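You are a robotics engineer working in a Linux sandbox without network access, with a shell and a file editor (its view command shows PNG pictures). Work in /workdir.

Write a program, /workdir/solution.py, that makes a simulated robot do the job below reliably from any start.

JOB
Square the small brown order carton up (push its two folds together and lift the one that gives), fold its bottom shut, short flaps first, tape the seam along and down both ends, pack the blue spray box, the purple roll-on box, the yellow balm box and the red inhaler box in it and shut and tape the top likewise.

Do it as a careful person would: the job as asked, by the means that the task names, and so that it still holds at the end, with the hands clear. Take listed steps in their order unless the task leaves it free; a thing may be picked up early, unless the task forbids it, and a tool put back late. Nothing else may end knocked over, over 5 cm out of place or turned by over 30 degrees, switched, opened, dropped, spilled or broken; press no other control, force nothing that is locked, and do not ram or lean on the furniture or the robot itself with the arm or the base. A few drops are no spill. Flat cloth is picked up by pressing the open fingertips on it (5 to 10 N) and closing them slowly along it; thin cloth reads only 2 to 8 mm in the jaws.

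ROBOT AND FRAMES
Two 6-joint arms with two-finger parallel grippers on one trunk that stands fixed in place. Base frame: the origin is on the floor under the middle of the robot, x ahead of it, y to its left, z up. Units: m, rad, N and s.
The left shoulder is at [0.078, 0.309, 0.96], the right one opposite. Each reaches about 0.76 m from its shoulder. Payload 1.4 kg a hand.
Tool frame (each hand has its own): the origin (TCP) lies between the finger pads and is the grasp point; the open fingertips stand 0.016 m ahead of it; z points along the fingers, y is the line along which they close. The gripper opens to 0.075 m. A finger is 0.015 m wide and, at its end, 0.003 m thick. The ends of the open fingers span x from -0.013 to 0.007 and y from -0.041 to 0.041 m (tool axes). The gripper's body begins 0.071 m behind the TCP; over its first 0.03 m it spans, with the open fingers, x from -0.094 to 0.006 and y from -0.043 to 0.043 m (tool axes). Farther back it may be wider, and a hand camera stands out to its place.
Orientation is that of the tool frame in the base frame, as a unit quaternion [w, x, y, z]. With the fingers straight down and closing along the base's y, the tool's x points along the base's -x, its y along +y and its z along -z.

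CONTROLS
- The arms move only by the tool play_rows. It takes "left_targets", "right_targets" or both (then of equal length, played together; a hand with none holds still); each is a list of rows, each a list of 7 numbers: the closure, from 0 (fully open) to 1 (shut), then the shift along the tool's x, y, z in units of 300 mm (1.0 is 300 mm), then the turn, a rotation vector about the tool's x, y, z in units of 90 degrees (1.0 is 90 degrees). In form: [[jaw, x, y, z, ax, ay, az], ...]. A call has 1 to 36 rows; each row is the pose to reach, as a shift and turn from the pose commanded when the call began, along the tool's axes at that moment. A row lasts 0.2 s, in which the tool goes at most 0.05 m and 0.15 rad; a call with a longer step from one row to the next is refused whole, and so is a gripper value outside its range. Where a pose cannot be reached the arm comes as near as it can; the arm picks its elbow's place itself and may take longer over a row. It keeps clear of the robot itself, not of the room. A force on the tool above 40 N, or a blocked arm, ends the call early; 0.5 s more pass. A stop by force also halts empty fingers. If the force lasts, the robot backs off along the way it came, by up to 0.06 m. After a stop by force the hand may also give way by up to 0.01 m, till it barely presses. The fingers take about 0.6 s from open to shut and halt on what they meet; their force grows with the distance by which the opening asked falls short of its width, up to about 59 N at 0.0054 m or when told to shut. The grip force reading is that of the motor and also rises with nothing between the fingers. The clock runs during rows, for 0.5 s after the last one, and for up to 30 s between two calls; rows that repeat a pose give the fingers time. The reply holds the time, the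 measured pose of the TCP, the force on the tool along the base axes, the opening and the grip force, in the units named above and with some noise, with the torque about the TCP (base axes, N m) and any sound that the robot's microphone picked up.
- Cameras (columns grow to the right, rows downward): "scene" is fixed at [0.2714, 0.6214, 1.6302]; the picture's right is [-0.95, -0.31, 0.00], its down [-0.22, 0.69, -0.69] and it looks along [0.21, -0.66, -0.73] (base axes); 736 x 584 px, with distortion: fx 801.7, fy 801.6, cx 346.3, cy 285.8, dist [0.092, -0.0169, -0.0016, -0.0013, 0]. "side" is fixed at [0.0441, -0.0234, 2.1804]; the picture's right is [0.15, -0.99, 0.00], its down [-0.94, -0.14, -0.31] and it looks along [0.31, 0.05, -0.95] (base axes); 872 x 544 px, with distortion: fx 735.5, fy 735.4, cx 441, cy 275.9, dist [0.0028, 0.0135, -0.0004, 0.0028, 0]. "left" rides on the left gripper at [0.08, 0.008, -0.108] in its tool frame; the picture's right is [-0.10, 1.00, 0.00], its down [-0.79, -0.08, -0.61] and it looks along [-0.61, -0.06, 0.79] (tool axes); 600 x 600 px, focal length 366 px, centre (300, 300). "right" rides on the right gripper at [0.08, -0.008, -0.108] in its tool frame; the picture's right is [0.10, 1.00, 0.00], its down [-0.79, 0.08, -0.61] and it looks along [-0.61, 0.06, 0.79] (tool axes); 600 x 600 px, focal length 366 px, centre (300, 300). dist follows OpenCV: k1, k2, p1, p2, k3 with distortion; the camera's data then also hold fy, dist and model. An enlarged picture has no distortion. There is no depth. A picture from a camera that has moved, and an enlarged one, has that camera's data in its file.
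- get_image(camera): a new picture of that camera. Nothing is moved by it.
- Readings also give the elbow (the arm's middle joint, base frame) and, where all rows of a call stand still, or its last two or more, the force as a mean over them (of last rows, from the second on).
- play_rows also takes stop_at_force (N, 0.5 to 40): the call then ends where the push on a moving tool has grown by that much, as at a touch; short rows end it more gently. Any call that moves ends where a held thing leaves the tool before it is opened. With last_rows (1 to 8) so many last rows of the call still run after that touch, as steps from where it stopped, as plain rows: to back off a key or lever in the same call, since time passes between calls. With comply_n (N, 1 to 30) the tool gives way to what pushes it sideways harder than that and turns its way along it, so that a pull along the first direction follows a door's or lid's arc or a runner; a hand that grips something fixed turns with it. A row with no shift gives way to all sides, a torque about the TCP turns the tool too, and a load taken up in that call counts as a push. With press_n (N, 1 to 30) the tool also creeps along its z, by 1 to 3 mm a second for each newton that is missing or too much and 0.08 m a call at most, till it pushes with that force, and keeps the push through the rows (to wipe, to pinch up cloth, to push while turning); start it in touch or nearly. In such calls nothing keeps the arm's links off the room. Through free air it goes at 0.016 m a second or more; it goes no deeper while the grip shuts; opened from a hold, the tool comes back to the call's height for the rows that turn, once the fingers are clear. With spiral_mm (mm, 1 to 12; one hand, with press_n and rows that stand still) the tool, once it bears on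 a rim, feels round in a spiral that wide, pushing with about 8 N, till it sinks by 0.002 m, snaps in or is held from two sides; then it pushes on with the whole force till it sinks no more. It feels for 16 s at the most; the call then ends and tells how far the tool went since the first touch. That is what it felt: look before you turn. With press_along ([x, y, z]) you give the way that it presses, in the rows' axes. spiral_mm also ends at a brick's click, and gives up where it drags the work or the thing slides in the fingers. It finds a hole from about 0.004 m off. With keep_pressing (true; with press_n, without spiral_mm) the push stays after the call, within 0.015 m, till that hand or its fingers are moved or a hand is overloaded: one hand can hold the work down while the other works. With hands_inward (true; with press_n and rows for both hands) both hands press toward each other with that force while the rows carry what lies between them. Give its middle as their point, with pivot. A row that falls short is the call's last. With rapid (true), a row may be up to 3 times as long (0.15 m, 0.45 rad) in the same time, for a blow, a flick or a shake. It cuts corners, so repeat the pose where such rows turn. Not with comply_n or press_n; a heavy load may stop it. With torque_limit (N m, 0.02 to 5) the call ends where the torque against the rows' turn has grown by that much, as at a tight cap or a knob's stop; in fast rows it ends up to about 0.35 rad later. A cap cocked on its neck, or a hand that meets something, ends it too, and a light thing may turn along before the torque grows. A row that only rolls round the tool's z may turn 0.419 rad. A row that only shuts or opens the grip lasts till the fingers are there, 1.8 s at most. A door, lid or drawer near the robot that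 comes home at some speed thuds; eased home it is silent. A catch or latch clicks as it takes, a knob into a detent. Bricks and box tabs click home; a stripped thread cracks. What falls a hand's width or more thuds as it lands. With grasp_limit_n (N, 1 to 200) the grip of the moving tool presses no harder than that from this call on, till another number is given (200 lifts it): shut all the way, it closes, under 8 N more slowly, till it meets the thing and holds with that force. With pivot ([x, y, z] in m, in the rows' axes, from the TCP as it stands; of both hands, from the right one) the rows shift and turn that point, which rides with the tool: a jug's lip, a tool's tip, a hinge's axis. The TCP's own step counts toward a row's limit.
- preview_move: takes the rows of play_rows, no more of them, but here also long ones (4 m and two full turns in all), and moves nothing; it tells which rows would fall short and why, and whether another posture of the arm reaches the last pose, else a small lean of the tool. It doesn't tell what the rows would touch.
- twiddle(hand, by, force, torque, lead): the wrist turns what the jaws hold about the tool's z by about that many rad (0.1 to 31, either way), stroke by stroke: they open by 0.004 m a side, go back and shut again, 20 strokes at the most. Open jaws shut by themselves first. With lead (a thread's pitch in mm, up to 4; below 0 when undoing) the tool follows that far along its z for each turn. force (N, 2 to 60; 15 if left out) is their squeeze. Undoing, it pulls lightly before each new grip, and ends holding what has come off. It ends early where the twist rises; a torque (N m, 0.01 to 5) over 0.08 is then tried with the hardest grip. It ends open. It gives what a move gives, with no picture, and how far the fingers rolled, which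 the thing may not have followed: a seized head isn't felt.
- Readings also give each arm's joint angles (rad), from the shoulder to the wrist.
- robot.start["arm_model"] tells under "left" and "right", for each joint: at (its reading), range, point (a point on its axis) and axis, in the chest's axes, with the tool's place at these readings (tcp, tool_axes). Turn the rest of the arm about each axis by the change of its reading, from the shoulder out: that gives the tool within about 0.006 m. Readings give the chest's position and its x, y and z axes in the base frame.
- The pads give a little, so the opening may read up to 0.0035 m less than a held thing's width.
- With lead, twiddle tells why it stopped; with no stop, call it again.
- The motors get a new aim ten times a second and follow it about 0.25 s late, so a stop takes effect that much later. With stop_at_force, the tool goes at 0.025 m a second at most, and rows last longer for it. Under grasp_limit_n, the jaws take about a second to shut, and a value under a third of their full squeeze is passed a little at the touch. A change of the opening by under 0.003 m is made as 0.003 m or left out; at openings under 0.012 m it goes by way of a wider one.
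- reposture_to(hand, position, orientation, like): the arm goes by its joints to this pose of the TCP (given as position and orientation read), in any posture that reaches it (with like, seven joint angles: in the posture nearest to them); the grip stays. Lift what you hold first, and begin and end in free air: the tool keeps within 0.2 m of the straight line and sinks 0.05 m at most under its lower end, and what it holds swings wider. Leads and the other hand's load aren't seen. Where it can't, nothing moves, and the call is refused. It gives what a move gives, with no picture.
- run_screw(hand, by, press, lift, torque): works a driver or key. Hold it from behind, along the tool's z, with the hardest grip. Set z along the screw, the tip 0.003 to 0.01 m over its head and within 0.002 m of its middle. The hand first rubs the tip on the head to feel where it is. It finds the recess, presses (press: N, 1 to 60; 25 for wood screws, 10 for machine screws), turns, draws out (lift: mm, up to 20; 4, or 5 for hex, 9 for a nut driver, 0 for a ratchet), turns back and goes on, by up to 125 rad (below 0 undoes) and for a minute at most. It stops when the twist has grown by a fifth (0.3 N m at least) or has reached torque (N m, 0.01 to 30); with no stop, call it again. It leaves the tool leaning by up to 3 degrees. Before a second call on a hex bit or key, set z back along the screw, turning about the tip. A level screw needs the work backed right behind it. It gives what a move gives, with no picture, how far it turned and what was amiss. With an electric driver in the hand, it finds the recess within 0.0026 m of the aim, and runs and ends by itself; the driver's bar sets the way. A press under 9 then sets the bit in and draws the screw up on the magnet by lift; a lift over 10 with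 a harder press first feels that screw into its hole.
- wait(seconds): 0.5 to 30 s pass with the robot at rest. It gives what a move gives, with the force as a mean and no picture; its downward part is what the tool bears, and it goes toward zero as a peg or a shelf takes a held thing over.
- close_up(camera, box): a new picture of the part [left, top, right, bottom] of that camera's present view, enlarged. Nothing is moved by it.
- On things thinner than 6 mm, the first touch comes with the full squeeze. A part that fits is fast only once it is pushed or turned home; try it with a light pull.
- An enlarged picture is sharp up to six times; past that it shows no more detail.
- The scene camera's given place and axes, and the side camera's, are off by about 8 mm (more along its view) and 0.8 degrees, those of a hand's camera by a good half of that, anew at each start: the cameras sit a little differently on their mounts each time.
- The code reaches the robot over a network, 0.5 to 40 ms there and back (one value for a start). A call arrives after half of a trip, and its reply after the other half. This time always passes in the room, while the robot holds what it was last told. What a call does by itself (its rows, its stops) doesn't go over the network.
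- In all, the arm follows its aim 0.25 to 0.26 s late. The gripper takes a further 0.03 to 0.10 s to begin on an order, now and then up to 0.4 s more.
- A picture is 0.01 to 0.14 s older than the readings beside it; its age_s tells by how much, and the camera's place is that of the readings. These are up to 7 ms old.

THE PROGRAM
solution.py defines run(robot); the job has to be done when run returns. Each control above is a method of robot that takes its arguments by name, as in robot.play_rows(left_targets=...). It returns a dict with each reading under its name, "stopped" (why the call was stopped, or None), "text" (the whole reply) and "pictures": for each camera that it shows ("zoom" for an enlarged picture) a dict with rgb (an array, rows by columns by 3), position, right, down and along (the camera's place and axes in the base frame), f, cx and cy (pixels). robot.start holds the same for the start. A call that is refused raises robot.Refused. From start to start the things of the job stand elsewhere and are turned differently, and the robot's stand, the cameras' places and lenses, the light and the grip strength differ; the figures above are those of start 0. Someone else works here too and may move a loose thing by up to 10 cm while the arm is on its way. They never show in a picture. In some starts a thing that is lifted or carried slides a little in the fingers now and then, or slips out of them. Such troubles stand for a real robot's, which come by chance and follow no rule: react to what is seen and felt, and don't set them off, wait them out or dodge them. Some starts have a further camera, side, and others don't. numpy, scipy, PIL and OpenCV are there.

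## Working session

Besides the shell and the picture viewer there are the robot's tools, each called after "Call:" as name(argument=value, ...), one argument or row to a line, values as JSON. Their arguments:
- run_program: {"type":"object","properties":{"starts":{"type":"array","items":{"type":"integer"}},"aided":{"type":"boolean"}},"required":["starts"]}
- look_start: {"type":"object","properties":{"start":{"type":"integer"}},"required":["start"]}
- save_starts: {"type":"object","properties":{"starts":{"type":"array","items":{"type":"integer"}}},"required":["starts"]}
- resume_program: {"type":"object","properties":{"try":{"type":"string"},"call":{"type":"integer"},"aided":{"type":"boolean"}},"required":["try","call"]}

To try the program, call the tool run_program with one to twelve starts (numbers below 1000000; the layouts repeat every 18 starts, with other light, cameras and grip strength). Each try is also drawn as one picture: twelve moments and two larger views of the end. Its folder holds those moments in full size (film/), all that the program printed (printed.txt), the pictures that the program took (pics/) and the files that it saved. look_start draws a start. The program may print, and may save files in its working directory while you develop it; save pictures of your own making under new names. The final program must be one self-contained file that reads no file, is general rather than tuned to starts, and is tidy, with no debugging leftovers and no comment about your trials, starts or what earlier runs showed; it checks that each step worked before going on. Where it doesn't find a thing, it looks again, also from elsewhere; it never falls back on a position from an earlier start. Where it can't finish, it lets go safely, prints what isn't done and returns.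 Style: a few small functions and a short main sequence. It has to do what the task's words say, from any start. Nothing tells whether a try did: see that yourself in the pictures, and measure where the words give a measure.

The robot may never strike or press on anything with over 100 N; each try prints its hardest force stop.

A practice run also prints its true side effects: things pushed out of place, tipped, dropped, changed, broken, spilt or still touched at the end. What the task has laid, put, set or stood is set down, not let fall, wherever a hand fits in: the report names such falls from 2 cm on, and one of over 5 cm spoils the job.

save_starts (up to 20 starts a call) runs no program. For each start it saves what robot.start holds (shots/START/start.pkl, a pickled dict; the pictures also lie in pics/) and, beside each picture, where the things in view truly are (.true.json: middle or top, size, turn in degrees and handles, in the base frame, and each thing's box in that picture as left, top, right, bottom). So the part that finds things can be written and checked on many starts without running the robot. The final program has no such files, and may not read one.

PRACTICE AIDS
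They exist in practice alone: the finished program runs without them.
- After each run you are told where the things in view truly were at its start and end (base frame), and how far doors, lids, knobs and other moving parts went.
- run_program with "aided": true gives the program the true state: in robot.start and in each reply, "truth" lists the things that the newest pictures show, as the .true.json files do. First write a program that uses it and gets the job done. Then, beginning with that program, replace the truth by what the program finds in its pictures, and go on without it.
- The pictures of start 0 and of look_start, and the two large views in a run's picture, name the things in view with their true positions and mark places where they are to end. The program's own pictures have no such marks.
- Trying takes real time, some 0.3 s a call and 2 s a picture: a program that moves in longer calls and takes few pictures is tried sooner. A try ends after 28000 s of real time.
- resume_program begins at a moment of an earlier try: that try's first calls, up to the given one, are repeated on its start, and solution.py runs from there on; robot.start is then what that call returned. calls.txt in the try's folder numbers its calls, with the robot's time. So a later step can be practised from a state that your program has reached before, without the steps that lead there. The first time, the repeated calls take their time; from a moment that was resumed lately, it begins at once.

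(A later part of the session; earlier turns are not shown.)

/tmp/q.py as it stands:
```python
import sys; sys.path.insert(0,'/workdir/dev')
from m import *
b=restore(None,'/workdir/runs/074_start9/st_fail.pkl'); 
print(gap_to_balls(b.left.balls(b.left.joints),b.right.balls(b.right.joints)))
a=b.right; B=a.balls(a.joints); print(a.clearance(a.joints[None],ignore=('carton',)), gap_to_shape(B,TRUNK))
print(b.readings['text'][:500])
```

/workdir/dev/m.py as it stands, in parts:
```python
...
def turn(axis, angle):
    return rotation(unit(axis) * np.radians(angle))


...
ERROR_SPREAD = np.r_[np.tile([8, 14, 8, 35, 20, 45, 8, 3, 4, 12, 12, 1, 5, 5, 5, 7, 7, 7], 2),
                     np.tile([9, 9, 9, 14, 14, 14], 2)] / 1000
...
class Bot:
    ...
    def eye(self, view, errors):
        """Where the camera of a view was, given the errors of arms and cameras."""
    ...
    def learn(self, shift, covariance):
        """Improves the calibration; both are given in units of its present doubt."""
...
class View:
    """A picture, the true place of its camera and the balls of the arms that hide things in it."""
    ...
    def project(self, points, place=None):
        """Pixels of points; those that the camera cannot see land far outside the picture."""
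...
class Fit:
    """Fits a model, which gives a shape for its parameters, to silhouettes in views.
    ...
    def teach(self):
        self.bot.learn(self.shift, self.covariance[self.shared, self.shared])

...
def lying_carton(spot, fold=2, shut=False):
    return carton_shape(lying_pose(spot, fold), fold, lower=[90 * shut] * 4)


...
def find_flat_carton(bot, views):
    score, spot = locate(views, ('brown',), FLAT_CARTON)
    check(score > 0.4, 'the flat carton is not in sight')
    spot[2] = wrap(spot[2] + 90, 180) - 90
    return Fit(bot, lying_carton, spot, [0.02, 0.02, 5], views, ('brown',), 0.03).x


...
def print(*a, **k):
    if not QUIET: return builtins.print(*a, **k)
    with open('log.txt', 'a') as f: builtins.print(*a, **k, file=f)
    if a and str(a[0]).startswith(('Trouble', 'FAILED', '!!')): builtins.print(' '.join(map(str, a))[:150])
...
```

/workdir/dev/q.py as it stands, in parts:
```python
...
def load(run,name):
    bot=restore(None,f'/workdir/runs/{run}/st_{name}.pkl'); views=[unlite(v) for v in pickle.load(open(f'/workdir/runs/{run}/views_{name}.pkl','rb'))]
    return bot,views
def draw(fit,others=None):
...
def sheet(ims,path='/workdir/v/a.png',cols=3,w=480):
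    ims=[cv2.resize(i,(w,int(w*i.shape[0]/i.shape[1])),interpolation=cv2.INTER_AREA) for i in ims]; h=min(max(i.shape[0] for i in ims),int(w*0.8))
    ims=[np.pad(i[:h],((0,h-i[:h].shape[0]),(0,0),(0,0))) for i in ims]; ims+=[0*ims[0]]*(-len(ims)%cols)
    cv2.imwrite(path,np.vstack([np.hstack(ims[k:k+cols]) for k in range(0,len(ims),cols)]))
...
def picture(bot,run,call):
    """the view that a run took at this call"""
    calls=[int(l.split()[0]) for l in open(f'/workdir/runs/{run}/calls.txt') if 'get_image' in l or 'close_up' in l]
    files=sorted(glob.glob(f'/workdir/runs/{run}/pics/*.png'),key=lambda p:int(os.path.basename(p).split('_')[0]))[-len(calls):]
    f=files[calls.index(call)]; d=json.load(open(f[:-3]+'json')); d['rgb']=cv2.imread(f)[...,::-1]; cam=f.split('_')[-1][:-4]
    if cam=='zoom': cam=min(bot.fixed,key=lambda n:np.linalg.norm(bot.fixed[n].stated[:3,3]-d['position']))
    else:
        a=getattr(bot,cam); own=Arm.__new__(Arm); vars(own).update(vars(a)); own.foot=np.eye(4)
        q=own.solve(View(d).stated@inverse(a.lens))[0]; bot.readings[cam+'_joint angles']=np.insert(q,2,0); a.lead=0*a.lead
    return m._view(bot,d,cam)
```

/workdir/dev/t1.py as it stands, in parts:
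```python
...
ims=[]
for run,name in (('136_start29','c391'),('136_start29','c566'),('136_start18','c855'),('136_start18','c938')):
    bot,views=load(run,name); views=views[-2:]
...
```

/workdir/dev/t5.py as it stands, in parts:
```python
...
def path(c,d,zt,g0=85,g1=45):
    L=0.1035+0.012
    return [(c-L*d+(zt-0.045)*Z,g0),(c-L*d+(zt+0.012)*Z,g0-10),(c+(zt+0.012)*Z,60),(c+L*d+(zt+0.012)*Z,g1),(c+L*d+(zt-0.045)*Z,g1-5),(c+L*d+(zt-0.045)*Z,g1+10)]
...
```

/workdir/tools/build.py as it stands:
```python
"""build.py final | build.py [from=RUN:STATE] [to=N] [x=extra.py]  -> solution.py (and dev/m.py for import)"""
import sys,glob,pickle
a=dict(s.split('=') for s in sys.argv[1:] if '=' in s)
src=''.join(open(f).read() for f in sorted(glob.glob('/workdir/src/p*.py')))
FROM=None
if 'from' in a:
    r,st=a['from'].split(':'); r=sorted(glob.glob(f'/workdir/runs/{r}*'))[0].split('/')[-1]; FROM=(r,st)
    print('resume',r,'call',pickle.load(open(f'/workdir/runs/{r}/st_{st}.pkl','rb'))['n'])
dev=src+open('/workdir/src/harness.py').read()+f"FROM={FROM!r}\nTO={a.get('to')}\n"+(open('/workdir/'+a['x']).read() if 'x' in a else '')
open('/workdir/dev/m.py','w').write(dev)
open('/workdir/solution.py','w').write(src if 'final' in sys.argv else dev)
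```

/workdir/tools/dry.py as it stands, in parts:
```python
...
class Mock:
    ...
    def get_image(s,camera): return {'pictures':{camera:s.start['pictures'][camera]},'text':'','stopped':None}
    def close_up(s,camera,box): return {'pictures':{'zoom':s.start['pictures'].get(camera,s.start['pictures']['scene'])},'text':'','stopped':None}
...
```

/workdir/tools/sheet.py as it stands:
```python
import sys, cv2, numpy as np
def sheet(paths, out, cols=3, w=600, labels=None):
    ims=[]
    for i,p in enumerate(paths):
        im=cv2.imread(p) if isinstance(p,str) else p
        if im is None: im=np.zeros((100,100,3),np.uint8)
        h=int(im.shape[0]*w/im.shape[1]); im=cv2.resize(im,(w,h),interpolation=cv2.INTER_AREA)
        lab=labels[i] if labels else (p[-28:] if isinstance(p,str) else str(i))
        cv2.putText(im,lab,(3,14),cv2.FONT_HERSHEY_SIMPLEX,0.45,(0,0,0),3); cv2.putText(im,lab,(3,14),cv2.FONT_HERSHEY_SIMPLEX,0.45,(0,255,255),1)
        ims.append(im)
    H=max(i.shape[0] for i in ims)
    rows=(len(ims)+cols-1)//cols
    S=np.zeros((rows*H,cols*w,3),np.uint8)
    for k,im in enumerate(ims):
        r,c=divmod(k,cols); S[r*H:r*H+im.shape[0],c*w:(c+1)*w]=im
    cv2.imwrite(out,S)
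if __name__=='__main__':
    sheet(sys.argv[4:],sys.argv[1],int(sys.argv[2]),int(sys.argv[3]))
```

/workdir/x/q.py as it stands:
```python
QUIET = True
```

View /workdir/v/a.png

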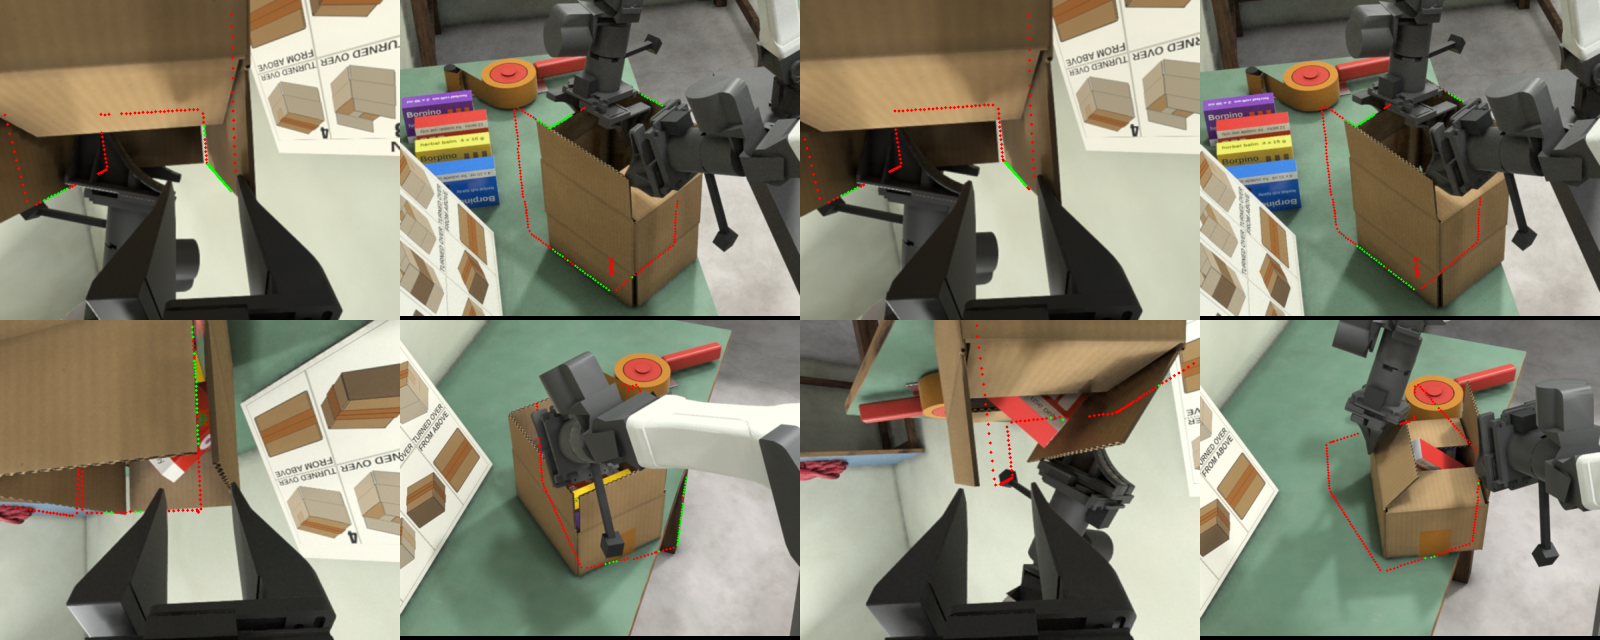

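```bash
cd /workdir && cat src/p8b_pack.py && sed -n 95,117p src/p4_things.py
```

```text
# ---------------------------------------------------------------------------- turning over and packing

def laying_over(bot, goal):
    """The clamp that lays the taped carton down at goal; it holds beside the middle, so the weight helps."""
    contact, rolls = np.array([LONG / 2 + CARD, 0.056, -0.011]), (0, 20, 45, 75, 90, 90, 90)
    bulk = blocks((pose((TOP - LEGS) / 2 * Z), (LONG + 2 * CARD, WIDE + 2 * CARD, TOP + LEGS)))
    heading, axis = bot.places['carton'][2], contact * [0, 1, 1]
    first, last = at(standing_pose(bot), axis), at(lying_pose(goal + [0, 0, 180], 90), axis)
    frames = [tip_at(first + share * (last - first) + lift * Z,
                     turn(Z, heading + share * wrap(goal[2] - heading, 180)) @ turn(X, roll), axis)
              for roll, share, lift in zip(rolls, (0, 0.1, 0.3, 0.65, 1, 1, 1), (0, 0.04, 0.065, 0.06, 0.04, 0.012, 0))]
    return Clamp(bot, 'carton', bulk, contact, frames, rolls, 0.025, OPEN), goal


def lay_over(bot):
    """Both hands take the carton by its ends and lay it down with its open end toward the robot."""
    goals = [free_spot_near(bot, ideal, 0.1, 0.025, (LONG + 0.01, LONG_WALL + FLAP))
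             for ideal in ((0.4, -0.19, -100), (0.4, -0.15, -100), (0.4, -0.17, -88))]
    for _ in range(2):
        track_carton(bot, *bot.arms, loose=3)
        clamp, goal = max((laying_over(bot, goal) for goal in goals), key=lambda found: found[0].score)
        check(clamp.score > 0, 'the carton cannot be laid down where it is')
        clamp.hover()
    clamp.play(4.5, 0.9)
    put_lying_carton(bot, goal, 90)
    track_lying_carton(bot, *bot.arms)


def turn_over(bot):
    if not bot.upright:
        lay_over(bot)
    stand_up(bot)


PACK_GRIPS, PACK_JAWS = box_grips([(flip, -0.035, 0) for flip in (0, 180)], 0.016), 0.043
FLOOR, RIM = 2 * CARD - TOP, LEGS + TOP - 2 * CARD
# way in, place and lean; the boxes stand on the short flaps, since they would tip into the gap between those
SLOTS = ((0.05, 0.077, 10), (-0.05, -0.077, -10), (0.01, 0.039, 0), (-0.019, -0.038, 0))


def across(x, y, height, lean=0):
    """A box across the carton, in its frame, that high above its floor."""
    return pose([x, y, FLOOR + height + abs(way(lean)[1]) * BOX[1] / 2], turn(Y, -lean) @ turn(Z, -90))


def pack_scores(bot, colour, spots):
    """For a box at each spot, how well either of the grips that fit into the carton can be had."""
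    boxes = np.array([[on_table(spot, lift) for lift in (0, 0.05)] for spot in spots])
    options = boxes[:, None] @ PACK_GRIPS[:, None]
    return bot.right.rate(options.reshape(-1, 2, 4, 4), ignore=(colour,), opening=0.06).reshape(-1, 2)


def handy_spots(bot, colour):
    """Free spots near the right shoulder from which a box can be packed; the best come first."""
    shoulder = bot.right.shoulder * [1, 1, 0]
    spots = np.array([np.r_[(shoulder + r * way(azimuth))[:2], azimuth + swing]
                      for r in np.arange(0.26, 0.52, 0.02) for azimuth in range(-60, 20, 4) for swing in (0, 25, -25)])
    gap, inside = footing(bot, spots, BOX, (colour,))
    merit = np.minimum(gap, 0.05) + np.minimum(inside, 0.07)
    free = np.flatnonzero((gap > 0.018) & (inside > 0.05))
    scores = pack_scores(bot, colour, spots[free]).max(1) if len(free) else np.zeros(0)
    return spots[[free[k] for k in np.argsort(-merit[free] - 3 * scores) if scores[k] > 0.008]]


def nearest_unpacked(bot):
    return min(unpacked(bot), key=lambda colour: np.linalg.norm(bot.places[colour][:2] - bot.right.shoulder[:2]))


def pack_spot(bot):
    """Where the carton is to stand so as to leave the right hand room for the boxes; it stays if it may."""
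    spots = [work_spot(bot, aside) for aside in (0, 0.04, 0.07, 0.1)]
    for spot in sorted(spots, key=lambda spot: not near_spot(spot, bot.places['carton'], 0.012, 3.5)):
        with supposing(bot, carton=standing_carton(bot, np.r_[spot, 90, 0, 0, 0, 0])):
            if (all(carry_grip(bot.right, colour, bot.places[colour])[0] > 0.005 for colour in unpacked(bot))
                    and len(handy_spots(bot, nearest_unpacked(bot))) > 2):
                return spot
    return spots[2]


def bring_box_near(bot, colour):
    spots = handy_spots(bot, colour)
    move = len(spots) and carry_to_any(bot, bot.right, colour, spots, margin=0.015)
    check(move, 'there is no way to bring the %s box near' % colour)
    carry_box(bot, *move)


def lower_box(bot, colour, entry, place, lean):
    """Puts the box that the right hand holds into the carton."""
    right, start = bot.right, bot.places['carton']

    def tool(x, y, height, lean=0):
        B = standing_pose(bot) @ across(x, y, height, lean) @ pose(0, turn(Z, 180 * (right.grip[0, 0] > 0)))
        return right.raised(B @ right.grip, 0, inverse(right.grip)[:3, 3])

    right.travel(tool(entry, 0, RIM + 0.04))
    track_carton(bot, right, loose=4)
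    check(near_spot(bot.places['carton'], start, 0.02, 8), 'the carton has moved')
    right.bear(gauge(right, blocks((pose(BOX[2] / 2 * Z), BOX)), (colour, 'white')), *BOX_LOAD)
    between = FLAP / 2 * (way(bot.flaps[FAR]) - way(bot.flaps[NEAR]))[1]
    right.move(tool(entry, between, RIM + 0.02), step=0.012)
    right.settle()
    right.move(tool(entry, between, RIM - 0.02), tool(entry, 0, 0.09, lean / 2), tool(entry, 0, 0.015, lean), step=0.008)
    right.settle(rounds=1)
    right.move(tool(place, 0, 0.012, lean), step=0.005)
    right.move(tool(place, 0, 0, lean), step=0.003)
    check((right.place - right.goal)[2, 3] < 0.012, 'the %s box does not go down into the carton' % colour)
    let_go(right, PACK_JAWS)
    bot.packed.append(colour)
    right.move(backed(right.goal, 0.04), step=0.005)
    right.move(tool(entry, 0, 0.08), tool(entry, 0, 0.15), step=0.015)


def seen_inside(bot, colours):
    """Those of the boxes that show in the carton from above."""
    K, found, view = standing_pose(bot), set(), None
    tops = at(K, np.array(list(itertools.product(np.arange(-0.09, 0.091, 0.004), np.arange(-0.05, 0.051, 0.01), [FLOOR + BOX[2]]))))
    for _ in range(3):
        if len(found) < len(colours):
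            view = look_at(bot.right, at(K, TOP * Z), view, distances=(0.2, 0.4), slopes=(65, 89), margin=0.025)
            found |= {colour for colour in colours if view.share(tops, colour)[0] > 0.06}
    return [colour for colour in colours if colour in found]


def pack_boxes(bot):
    """Stands the boxes across the carton, those at its ends first."""
    for _ in range(16):
        colours = unpacked(bot)
        if not colours:
            bot.packed = seen_inside(bot, bot.packed)
            return check(not unpacked(bot), 'not all boxes are in the carton')
        if any(bot.flat[colour] for colour in colours):
            store_boxes(bot)
        drag_carton(bot, pack_spot(bot))
        colour = nearest_unpacked(bot)
        scores = pack_scores(bot, colour, [bot.places[colour]])[0]
        if scores.max() < 0.006:
            bring_box_near(bot, colour)
        elif pick_box(bot, bot.right, colour, PACK_GRIPS[scores.argmax()], 0.06, 0.1):
            lower_box(bot, colour, *SLOTS[len(bot.packed)])
    raise Trouble('the boxes could not be packed')
    random, count = np.random.default_rng(int(arm.bot.readings['t'])), 8000
    angles = random.uniform([headings[0], 90 + slopes[0], 0], [headings[1], 90 + slopes[1], 360], (count, 3))
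    cameras = np.tile(np.eye(4), (count, 1, 1))
    cameras[:, :3, :3] = Rotation.from_euler('ZYZ', angles, degrees=True).as_matrix()
    cameras[:, :3, 3] = target - cameras[:, :3, 2] * random.uniform(*distances, (count, 1))
    off_centre = hinge(0, random.uniform(-0.35, -0.15, count), 0) @ hinge(1, random.uniform(-0.2, 0.2, count), 0)
    q, room = arm.solve(cameras @ off_centre @ inverse(arm.mount))
    q = q[room > 0.1][:400]
    return q[arm.clearance(q) > margin] if len(q) else q


def many_viewpoints(arm, target, count):
    """Varied postures to see target from, as near and steep as the arm's reach allows."""
    for farthest, flattest in ((0.42, 35), (0.52, 28), (0.62, 22)):
        postures = viewpoints(arm, target, (0.27, farthest), (flattest, 85))
        if len(postures) > 100:
            break
    check(len(postures) > count, 'the %s arm has no place to look from' % arm.name)
    return varied(postures, arm.aim, count)


def look_at(arm, target, unlike=None, **limits):
    """Takes a picture of target from the nearest good posture, on another side than unlike."""
```

```bash
cd /workdir/dev && cat > t2.py <<'EOF'
from q import *
run='136_start20'
bot,views=load(run,'c21')
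print(bot.errors.round(3))
bot.errors, bot.root = 0 * bot.errors, np.diag(ERROR_SPREAD); bot.learn(0 * bot.errors, np.eye(48))
v=picture(bot,run,3); spot=find_flat_carton(bot,[v]); print(spot)
shape=lying_carton(spot); ims=[]; own=0
for c in (4,6,8,10,12,14,17,19,21):
    v=picture(bot,run,c)
    fit = Fit(bot, lambda _: shape, [], [], [v], ('brown',), 0.035 if c==4 else 0.025 if own>1 else 0.07)
    print(c,round(fit.quality,2),fit.support); ims+=draw(fit)
    if fit.quality > 0.5 and fit.support > 60: fit.teach(); own+=c>4
sheet(ims,cols=3,w=420)
EOF
python3 t2.py
```

```text
[0. 0. 0. 0. 0. 0. 0. 0. 0. 0. 0. 0. 0. 0. 0. 0. 0. 0. 0. 0. 0. 0. 0. 0. 0. 0. 0. 0. 0. 0. 0. 0. 0. 0. 0. 0. 0. 0. 0. 0. 0. 0. 0. 0. 0. 0. 0. 0.]Traceback (most recent call last):
  File "/workdir/dev/t2.py", line 6, in <module>
    v=picture(bot,run,3); spot=find_flat_carton(bot,[v]); print(spot)
  File "/workdir/dev/q.py", line 30, in picture
    a=getattr(bot,cam); own=Arm.__new__(Arm); vars(own).update(vars(a)); own.foot=np.eye(4)
AttributeError: 'Bot' object has no attribute 'scene'. Did you mean: 'send'?
```

View /workdir/v/a.png

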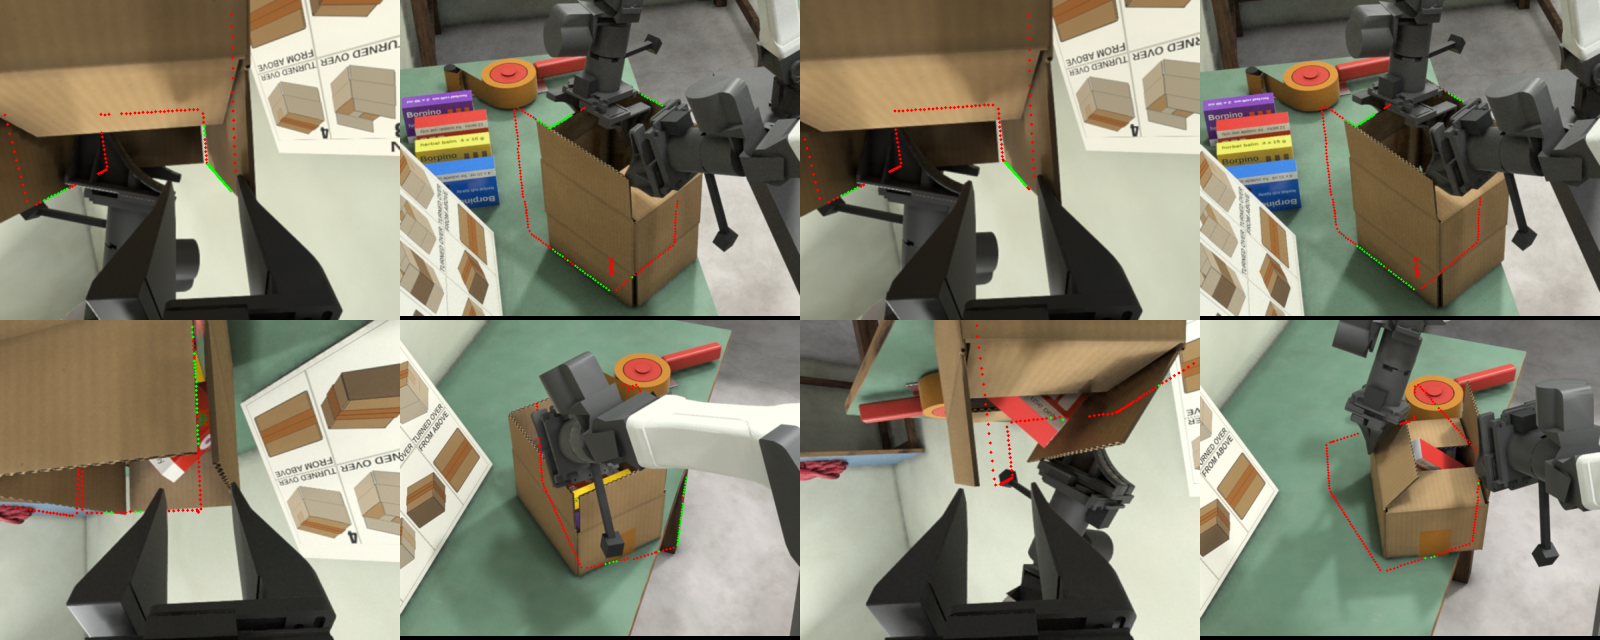

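```bash
cd /workdir/dev && sed -i "s/^    else:\$/    elif cam not in bot.fixed:/" q.py && python3 t2.py; grep -n -A12 "^def find_flat" ../src/p4_things.py | head -3; sed -n '/^def lying_carton/,/^$/p;/^FLAT_CARTON/p' ../src/p4_things.py
```

```text
[0. 0. 0. 0. 0. 0. 0. 0. 0. 0. 0. 0. 0. 0. 0. 0. 0. 0. 0. 0. 0. 0. 0. 0. 0. 0. 0. 0. 0. 0. 0. 0. 0. 0. 0. 0. 0. 0. 0. 0. 0. 0. 0. 0. 0. 0. 0. 0.]
172:def find_flat_carton(bot, views):
173-    score, spot = locate(views, ('brown',), FLAT_CARTON)
174-    check(score > 0.4, 'the flat carton is not in sight')
FLAT_CARTON = (LONG + WIDE, LONG_WALL + 2 * FLAP, 0.009)
def lying_carton(spot, fold=2, shut=False):
    return carton_shape(lying_pose(spot, fold), fold, lower=[90 * shut] * 4)
Traceback (most recent call last):
  File "/workdir/dev/t2.py", line 6, in <module>
    v=picture(bot,run,3); spot=find_flat_carton(bot,[v]); print(spot)
                               ~~~~~~~~~~~~~~~~^^^^^^^^^
  File "/workdir/dev/m.py", line 1013, in find_flat_carton
    check(score > 0.4, 'the flat carton is not in sight')
    ~~~~~^^^^^^^^^^^^^^^^^^^^^^^^^^^^^^^^^^^^^^^^^^^^^^^^
  File "/workdir/dev/m.py", line 26, in check
    raise Trouble(complaint)
m.Trouble: the flat carton is not in sight
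```

View /workdir/v/a.png

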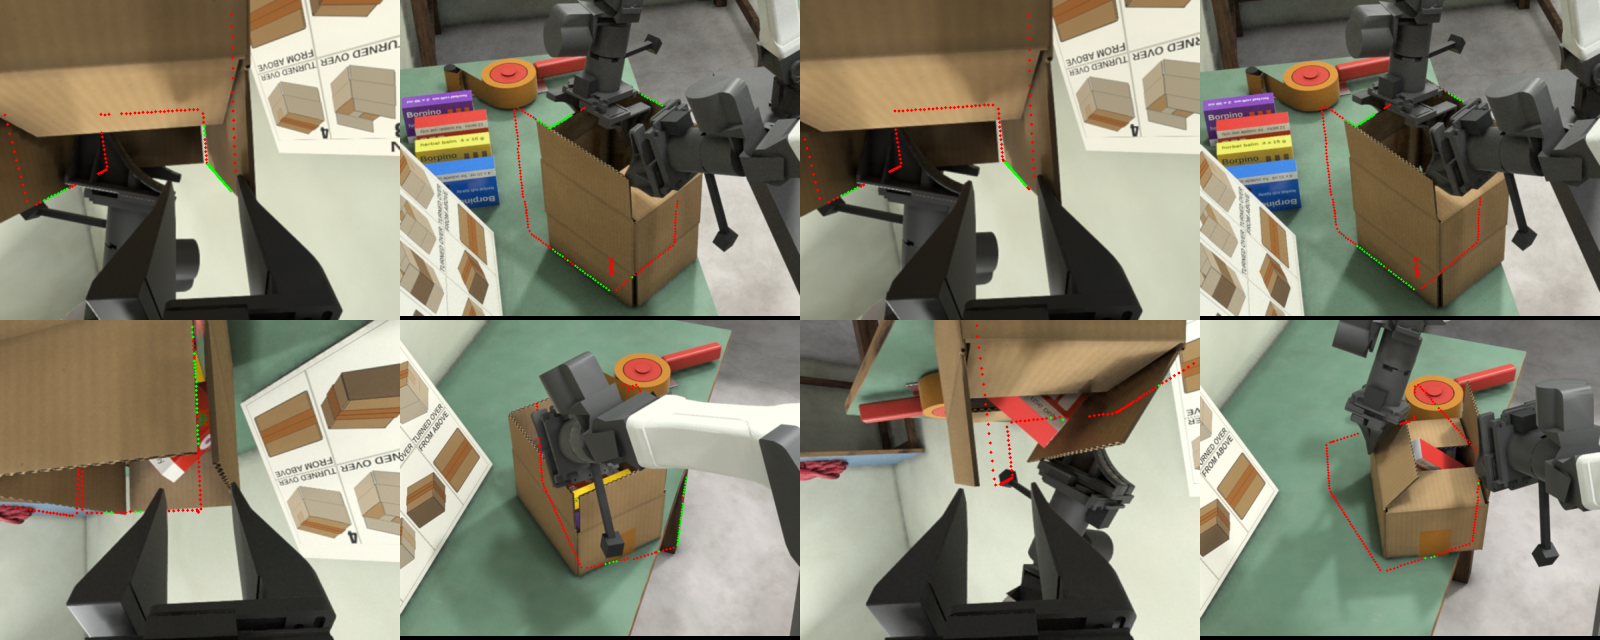

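```bash
cd /workdir/dev && sed -i 's/v=picture(bot,run,3); spot/v=picture(bot,run,3); v.blockers=np.zeros((0,4)); spot/; s/    v=picture(bot,run,c)$/    v=picture(bot,run,c); v.blockers=np.zeros((0,4))/' t2.py && python3 t2.py
```

```text
[0. 0. 0. 0. 0. 0. 0. 0. 0. 0. 0. 0. 0. 0. 0. 0. 0. 0. 0. 0. 0. 0. 0. 0. 0. 0. 0. 0. 0. 0. 0. 0. 0. 0. 0. 0. 0. 0. 0. 0. 0. 0. 0. 0. 0. 0. 0. 0.]
[  0.443   0.564 -20.767]
4 0.05 8
6 0.04 7
8 0.03 4
10 0.06 11
12 0.01 3
14 0.01 1
17 0.16 27
19 0.03 4
21 0.01 2
```

```bash
cd /workdir && sed -n 826,853p runs/136_start18/calls.txt | tr '\n' ';' | cut -c1-900; echo; cd dev && cat > t3.py <<'EOF'
from q import *
run='136_start18'
calls=[int(l.split()[0]) for l in open(f'/workdir/runs/{run}/calls.txt') if 'get_image' in l or 'close_up' in l]
files=sorted(glob.glob(f'/workdir/runs/{run}/pics/*.png'),key=lambda p:int(os.path.basename(p).split('_')[0]))[-len(calls):]
ims=[]
for c,f in zip(calls,files):
    if 828<=c<=853:
        im=cv2.imread(f); cv2.putText(im,str(c),(10,40),0,1.3,(0,255,255),3); ims.append(im)
sheet(ims,cols=4,w=400); print(len(ims))
EOF
python3 t3.py; sed -n '/^def gauge/,/^def carry_grip/p;/^def pick_box/,/^def [a-z_]*(/p' ../src/p5_boxes.py
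```

```text
826 1425.7 s play_rows;827 1426.4 s play_rows;828 1427.1 s play_rows;829 1428.9 s play_rows;830 1429.6 s play_rows;831 1431.3 s play_rows;832 1434.0 s play_rows;833 1437.1 s play_rows;834 1437.1 s get_image;835 1437.1 s close_up;836 1437.7 s get_image;837 1437.7 s close_up;838 1439.4 s play_rows;839 1440.8 s play_rows;840 1442.1 s play_rows;841 1443.4 s play_rows;842 1449.4 s play_rows;843 1450.7 s play_rows;844 1452.6 s play_rows;845 1454.8 s play_rows;846 1455.5 s play_rows;847 1456.7 s play_rows;848 1459.0 s play_rows;849 1461.2 s play_rows;850 1463.3 s play_rows;851 1463.3 s get_image;852 1468.0 s play_rows;853 1473.4 s play_rows;

5
def pick_box(bot, arm, colour, grip, opening, lift):
    """Grips and lifts a standing box; false if it is not where it was."""
    start = bot.places[colour]
    hover(arm, on_table(start) @ grip, opening)
    track_box(bot, colour, arm)
    if bot.flat[colour] or not near_spot(bot.places[colour], start, 0.01, 6):
        return False
    bot.places[colour][2] = start[2] + wrap(bot.places[colour][2] - start[2], 180)
    T = on_table(bot.places[colour]) @ grip
    arm.travel(arm.raised(T, 0.045))
    arm.settle()
    arm.move(T, step=0.008)
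    arm.settle(rounds=1)
    arm.set_jaws(0, grasp_limit_n=30)
    arm.opening = 0
    check(abs(arm.reading('opening') - 0.034) < 0.005, 'the %s box was not gripped' % colour)
    del bot.obstacles[colour]
    arm.held = colour
    arm.bear(grip, *BOX_LOAD)
    arm.move(arm.raised(T, 0.03), arm.raised(T, lift), step=0.015)
    return True


def gauge(arm, shape, colours, *arms):
def gauge(arm, shape, colours, *arms):
    """Looks how a thing, whose shape is given in its own frame, sits in the fingers; gives the true grip."""
    bot, T = arm.bot, arm.place

    def placed(x):
        return T @ nudged(np.eye(4), x) @ inverse(arm.grip)

    views = [bot.look(other) for other in (arm, *arms)] + bot.look_fixed(at(T, arm.weight[1]), 0.22)
    fit = Fit(bot, lambda x: moved(shape, placed(x)), np.zeros(6), [0.008, 0.002, 0.005, 0.02, 0.1, 0.02], views, colours, 0.015,
              others_than(bot))
    check(fit.support > 40, 'what the %s hand holds is not clearly seen' % arm.name)
    return inverse(placed(fit.x)) @ T


def let_go(arm, opening):
    arm.weight, arm.cargo, arm.held = (0 * Z, TIP), arm.cargo[:0], None
    arm.move()
    arm.set_jaws(opening)


def set_box_down(bot, arm, goal, opening):
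    colour, T = arm.held, on_table(goal) @ arm.grip
    arm.travel(arm.raised(T, 0.1))
    arm.move(arm.raised(T, 0.03), shifted(T, 0.01 * Z), step=0.015)
    arm.settle()
    arm.move(shifted(T, -0.002 * Z), step=0.003)
    let_go(arm, opening)
    put_box(bot, colour, goal, False)
    arm.move(arm.raised(T, 0.04), arm.raised(T, 0.09), step=0.015)
    track_box(bot, colour, arm)


def carry_box(bot, arm, colour, goal, grip, opening):
    if pick_box(bot, arm, colour, grip, opening, 0.1):
        set_box_down(bot, arm, goal, opening)


def carry_to_any(bot, arm, colour, goals, then=None, margin=0.025):
    """The first goal to which the arm can carry a box, and from which then could take it."""
    start = bot.places[colour]
    if carry_grip(arm, colour, start)[0] < 0.001:
        return None
    gap, inside = footing(bot, goals, BOX, (colour,))
    elsewhere = [not near_spot(spot, start, 0.025, 15) for spot in goals]
    for spot in np.array(goals)[(gap > margin) & (inside > 0.05) & elsewhere][:40]:
        if then is None or carry_grip(then, colour, spot)[0] > 0.007:
            for goal in (spot, spot + [0, 0, 180]):
                score, grip, opening = carry_grip(arm, colour, start, goal)
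                if score > 0.001:
                    return arm, colour, goal, grip, opening


def store_depth(bot):
    """How far in on the table the boxes wait to be packed."""
    return np.clip(at(inverse(bot.table), bot.right.shoulder)[0] + 0.58, 0.345, 0.415)


def stored(bot, colour):
    x, y, heading = in_table(bot, bot.places[colour])
    return not bot.flat[colour] and x > store_depth(bot) - 0.03 and y < 0.03 and abs(wrap(heading, 180)) < 20


def next_box_move(bot, colours):
    """What to do next to get one of these boxes standing at the back of the table."""
    slots, anywhere = ([table_spot(bot, store_depth(bot) + x, y, 0) for x in (0, 0.025) for y in np.arange(-0.24, 0.01, pitch)]
                       for pitch in (0.071, 0.01))
    middle = [table_spot(bot, x, y, heading) for x in np.arange(0.08, 0.26, 0.03)
              for y in np.arange(-0.1, 0.4, 0.03) for heading in (0, 30, -30)]
    middle.sort(key=lambda spot: np.linalg.norm(spot[:2] - [0.37, -0.02]))
    colours = sorted(colours, key=lambda colour: bot.places[colour][1])
    standing, flat = [c for c in colours if not bot.flat[c]], [c for c in colours if bot.flat[c]]
    for colour in standing:
        yield carry_box, carry_to_any(bot, bot.right, colour, slots, margin=0.028)
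    for colour in standing:
        for arm in () if near_spot(bot.places[colour], middle[0], 0.04, 40) else bot.arms:
            yield carry_box, carry_to_any(bot, arm, colour, middle, bot.right)
    for colour in standing:
        yield carry_box, carry_to_any(bot, bot.right, colour, anywhere, margin=0.022)
    for colour in flat:
        clamp, _ = tumbling(bot, colour, bot.places[colour])
        yield tumble, clamp and clamp.score > 0.005 and (colour,)
    for colour in flat:
        yield slide_box, slide_to_tumble(bot, colour)
    for colour in flat[::-1]:
        yield slide_box, slide_apart(bot, colour)


def unpacked(bot):
    return [colour for colour in BOXES if colour not in bot.packed]


def store_boxes(bot):
    """Stands all boxes up at the back of the table, out of the carton's way."""
    for _ in range(30):
        colours = [colour for colour in unpacked(bot) if not stored(bot, colour)]
        if not colours:
            return
        action, details = next((move for move in next_box_move(bot, colours) if move[1]), (None, None))
        check(action, 'there is no way to move the boxes')
        action(bot, *details)
    raise Trouble('the boxes could not be stood aside')
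```

View /workdir/v/a.png

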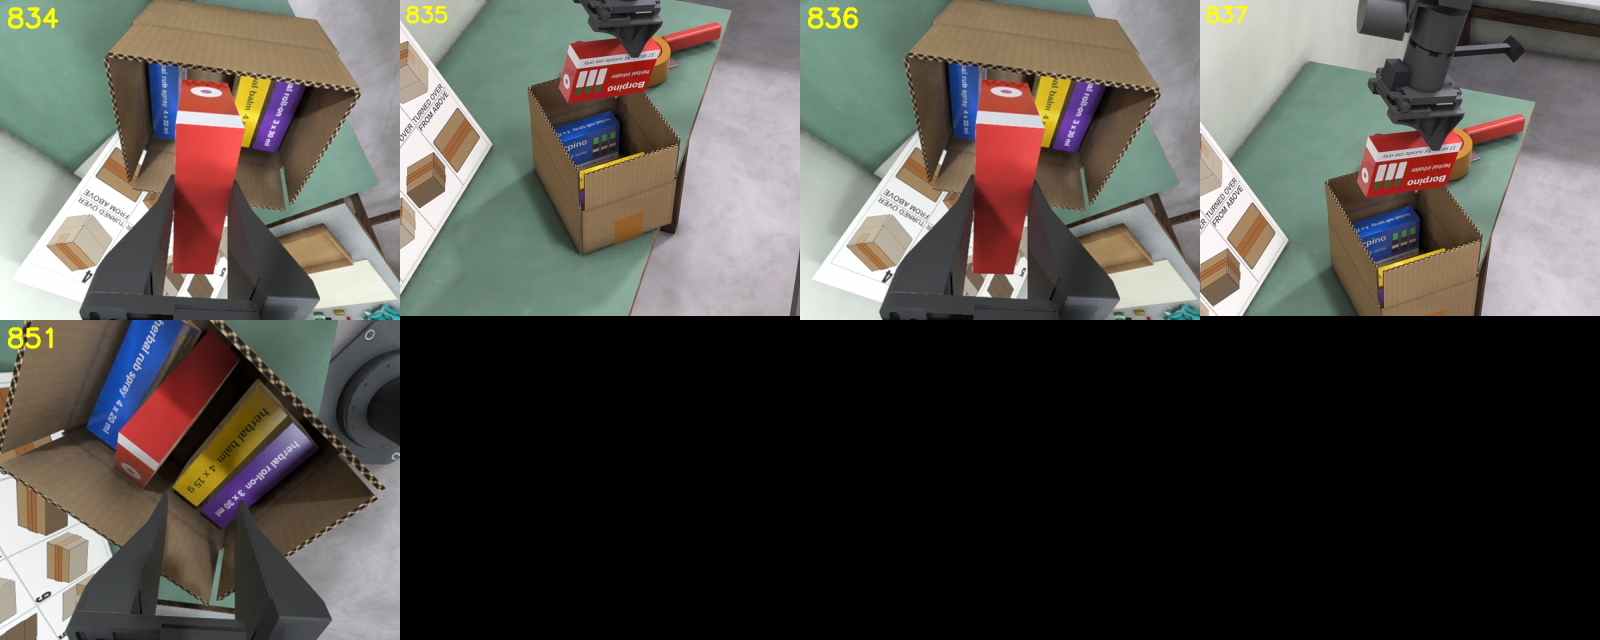

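```bash
cd /workdir && cat > x/see3.py <<'EOF'
def run(robot):
    T = {}
    for cam in ('side', 'scene', 'right'):
        r = robot.get_image(camera=cam); T.update({t['name']: t for t in r['truth']})
        if cam != 'right':
            v = View(r['pictures'][cam]); c = v.project(np.array([0.477, -0.1, 0.9])); h = np.array([110, 90])
            r = robot.close_up(camera=cam, box=np.r_[c - h, c + h].astype(int).tolist()); p = r['pictures']['zoom']
        else: p = r['pictures'][cam]
        cv2.imwrite('my_%s.jpg' % cam, p['rgb'][..., ::-1])
    w = {k.replace('small brown order ', ''): v for k, v in T.items()}
    c = (np.array(w['carton']['centre']) + w['carton back wall']['centre']) / 2 if 'carton back wall' in w else np.array(w['carton inside top']['centre'])
    R = turn(Z, w['carton']['yaw'] + 180)
    for k, t in w.items():
        if 'box' in k or 'top flap' in k: print(k, ((np.array(t['centre']) - c) @ R * 1000).round(0), t.get('yaw'), t.get('now'))
EOF
python3 tools/build.py x=x/see3.py
```

```text
(no output)
```

Call:
resume_program(
  try="136_start18",
  call=841,
  aided=true,
)

```text
start 18: the program ran to its end; ended at 1444 s after 5 calls; force stops 0; side effects: order pack is still touched; picture: runs/137_start18/film.png
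truly, at the start (base frame, m): small brown order carton middle [0.51, -0.21, 0.742], turned -100.0 degrees; blue spray box middle [0.511, 0.221, 0.781], turned 3.0 degrees; small brown order carton inside top [0.464, -0.201, 0.818], turned -100.0 degrees; purple roll-on box middle [0.575, 0.15, 0.781], turned -5.0 degrees; yellow balm box middle [0.497, 0.081, 0.781], turned 6.0 degrees; red inhaler box middle [0.504, -0.012, 0.757], turned 0.0 degrees; small brown order carton left bottom flap middle [0.428, -0.169, 0.748], turned to 0.0 degrees (shut 90.0, open 0.0); small brown order carton front bottom flap middle [0.42, -0.194, 0.742], turned to 0.0 degrees (shut 90.0, open 0.0); small brown order carton back bottom flap middle [0.393, -0.341, 0.751], turned to 0.0 degrees (shut 90.0, open 0.0); small brown order carton left wall middle [0.514, -0.185, 0.748], turned to 2.0 degrees (shut 90.0, open 0.0); small brown order carton back wall middle [0.483, -0.357, 0.751], turned to 178.0 degrees (shut 90.0, open 0.0); small brown order carton left top flap middle [0.601, -0.201, 0.748], turned to 0.0 degrees (shut 90.0, open 0.0); small brown order carton front top flap middle [0.6, -0.226, 0.742], turned to 0.0 degrees (shut 90.0, open 0.0); small brown order carton back top flap middle [0.573, -0.374, 0.751], turned to 0.0 degrees (shut 90.0, open 0.0)
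truly, at the end (base frame, m): small brown order carton middle [0.54, -0.044, 0.795], turned -48.0 degrees; blue spray box middle [0.536, -0.149, 0.788], turned 43.0 degrees; small brown order carton inside top [0.483, -0.096, 0.748], turned -48.0 degrees; purple roll-on box middle [0.433, -0.042, 0.788], turned 41.0 degrees; yellow balm box middle [0.459, -0.074, 0.788], turned 41.0 degrees; red inhaler box middle [0.488, -0.112, 0.991], turned -137.0 degrees; small brown order carton back top flap middle [0.426, -0.147, 0.886], turned to 0.0 degrees (shut 90.0, open 0.0); small brown order carton right top flap middle [0.552, -0.171, 0.882], turned to -0.0 degrees (shut 90.0, open 0.0); small brown order carton front top flap middle [0.54, -0.044, 0.886], turned to -1.2 degrees (shut 90.0, open 0.0); small brown order carton left top flap middle [0.414, -0.021, 0.882], turned to 0.2 degrees (shut 90.0, open 0.0); small brown order carton back wall middle [0.426, -0.147, 0.795], turned to 90.0 degrees (shut 90.0, open 0.0); small brown order carton right wall middle [0.551, -0.171, 0.795], turned to 90.0 degrees (shut 90.0, open 0.0); small brown order carton left wall middle [0.414, -0.021, 0.795], turned to 90.0 degrees (shut 90.0, open 0.0); small brown order carton back bottom flap middle [0.454, -0.122, 0.742], turned to 90.0 degrees (shut 90.0, open 0.0); small brown order carton right bottom flap middle [0.526, -0.143, 0.745], turned to 89.7 degrees (shut 90.0, open 0.0); small brown order carton left bottom flap middle [0.44, -0.049, 0.745], turned to 89.7 degrees (shut 90.0, open 0.0)
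truly, parts that move: small brown order carton left bottom flap turns from 90 (shut) to 0 (open) degrees: 0 at the start, 0 to 103.6 on the way, 89.7 at the end; small brown order carton front bottom flap turns from 90 (shut) to 0 (open) degrees: 0 at the start, -1.2 to 90.3 on the way, 90 at the end; small brown order carton back bottom flap turns from 90 (shut) to 0 (open) degrees: 0 at the start, -2.1 to 90.3 on the way, 90 at the end; small brown order carton left wall turns from 90 (shut) to 0 (open) degrees: 2 at the start, 2 to 135 on the way, 90 at the end; small brown order carton back wall turns from 90 (shut) to 0 (open) degrees: 178 at the start, 45 to 178 on the way, 90 at the end; small brown order carton left top flap turns from 90 (shut) to 0 (open) degrees: 0 at the start, 0 to 0.2 on the way, 0.2 at the end; small brown order carton front top flap turns from 90 (shut) to 0 (open) degrees: 0 at the start, -2 to 2.4 on the way, -1.2 at the end; small brown order carton back top flap turns from 90 (shut) to 0 (open) degrees: 0 at the start, -0.2 to 1.8 on the way, 0 at the end
blue spray box [-75.  -4.  -7.] 43.0 None
purple roll-on box [73.  1. -7.] 41.0 None
yellow balm box [32.  3. -7.] 41.0 None
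red inhaler box [-16.   7. 196.] -137.0 None
carton back top flap [-0. 77. 91.] None 0.0
carton right top flap [-102.   -1.   87.] None -0.0
carton front top flap [  0. -77.  91.] None -1.2
carton left top flap [102.   1.  87.] None 0.2
```

Call:
resume_program(
  try="136_start18",
  call=842,
  aided=true,
)

```text
start 18: the program ran to its end; ended at 1450 s after 5 calls; force stops 0; side effects: order pack is still touched; picture: runs/138_start18/film.png
truly, at the start (base frame, m): small brown order carton middle [0.51, -0.21, 0.742], turned -100.0 degrees; blue spray box middle [0.511, 0.221, 0.781], turned 3.0 degrees; small brown order carton inside top [0.464, -0.201, 0.818], turned -100.0 degrees; purple roll-on box middle [0.575, 0.15, 0.781], turned -5.0 degrees; yellow balm box middle [0.497, 0.081, 0.781], turned 6.0 degrees; red inhaler box middle [0.504, -0.012, 0.757], turned 0.0 degrees; small brown order carton left bottom flap middle [0.428, -0.169, 0.748], turned to 0.0 degrees (shut 90.0, open 0.0); small brown order carton front bottom flap middle [0.42, -0.194, 0.742], turned to 0.0 degrees (shut 90.0, open 0.0); small brown order carton back bottom flap middle [0.393, -0.341, 0.751], turned to 0.0 degrees (shut 90.0, open 0.0); small brown order carton left wall middle [0.514, -0.185, 0.748], turned to 2.0 degrees (shut 90.0, open 0.0); small brown order carton back wall middle [0.483, -0.357, 0.751], turned to 178.0 degrees (shut 90.0, open 0.0); small brown order carton left top flap middle [0.601, -0.201, 0.748], turned to 0.0 degrees (shut 90.0, open 0.0); small brown order carton front top flap middle [0.6, -0.226, 0.742], turned to 0.0 degrees (shut 90.0, open 0.0); small brown order carton back top flap middle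 [0.573, -0.374, 0.751], turned to 0.0 degrees (shut 90.0, open 0.0)
truly, at the end (base frame, m): small brown order carton middle [0.544, -0.039, 0.795], turned -45.0 degrees; blue spray box middle [0.546, -0.144, 0.788], turned 46.0 degrees; purple roll-on box middle [0.437, -0.043, 0.788], turned 44.0 degrees; yellow balm box middle [0.465, -0.073, 0.788], turned 44.0 degrees; red inhaler box middle [0.5, -0.102, 0.842], turned -140.0 degrees; small brown order carton back top flap middle [0.436, -0.149, 0.886], turned to 0.0 degrees (shut 90.0, open 0.0); small brown order carton back wall middle [0.436, -0.149, 0.795], turned to 90.0 degrees (shut 90.0, open 0.0); small brown order carton right top flap middle [0.563, -0.165, 0.882], turned to -0.0 degrees (shut 90.0, open 0.0); small brown order carton left top flap middle [0.417, -0.023, 0.882], turned to 0.2 degrees (shut 90.0, open 0.0); small brown order carton right wall middle [0.562, -0.166, 0.795], turned to 90.0 degrees (shut 90.0, open 0.0); small brown order carton back bottom flap middle [0.463, -0.121, 0.742], turned to 90.0 degrees (shut 90.0, open 0.0); small brown order carton front top flap middle [0.546, -0.038, 0.886], turned to -3.1 degrees (shut 90.0, open 0.0); small brown order carton right bottom flap middle [0.535, -0.139, 0.745], turned to 89.7 degrees (shut 90.0, open 0.0); small brown order carton left wall middle [0.417, -0.023, 0.795], turned to 90.0 degrees (shut 90.0, open 0.0); small brown order carton left bottom flap middle [0.444, -0.049, 0.745], turned to 89.7 degrees (shut 90.0, open 0.0); small brown order carton front bottom flap middle [0.517, -0.067, 0.742], turned to 90.0 degrees (shut 90.0, open 0.0)
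truly, parts that move: small brown order carton left bottom flap turns from 90 (shut) to 0 (open) degrees: 0 at the start, 0 to 89.7 on the way, 89.7 at the end; small brown order carton front bottom flap turns from 90 (shut) to 0 (open) degrees: 0 at the start, 0 to 90 on the way, 90 at the end; small brown order carton back bottom flap turns from 90 (shut) to 0 (open) degrees: 0 at the start, 0 to 90 on the way, 90 at the end; small brown order carton left wall turns from 90 (shut) to 0 (open) degrees: 2 at the start, 2 to 90 on the way, 90 at the end; small brown order carton back wall turns from 90 (shut) to 0 (open) degrees: 178 at the start, 90 to 178 on the way, 90 at the end; small brown order carton left top flap turns from 90 (shut) to 0 (open) degrees: 0 at the start, 0 to 0.2 on the way, 0.2 at the end; small brown order carton front top flap turns from 90 (shut) to 0 (open) degrees: 0 at the start, -3.1 to 0 on the way, -3.1 at the end; small brown order carton back top flap turns from 90 (shut) to 0 (open) degrees: 0 at the start, 0 to 0 on the way, 0 at the end
blue spray box [-75.  -4.  -7.] 46.0 None
purple roll-on box [74.  1. -7.] 44.0 None
yellow balm box [33.  3. -7.] 44.0 None
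red inhaler box [-13.  -1.  47.] -140.0 None
carton back top flap [-1. 77. 91.] None 0.0
carton right top flap [-102.   -1.   87.] None -0.0
carton left top flap [102.   1.  87.] None 0.2
carton front top flap [ -0. -79.  91.] None -3.1
```

```bash
cd /workdir && python3 tools/sheet.py v/a.png 3 500 runs/137_start18/my_{side,scene,right}.jpg runs/138_start18/my_{side,scene,right}.jpg
```

```text
(no output)
```

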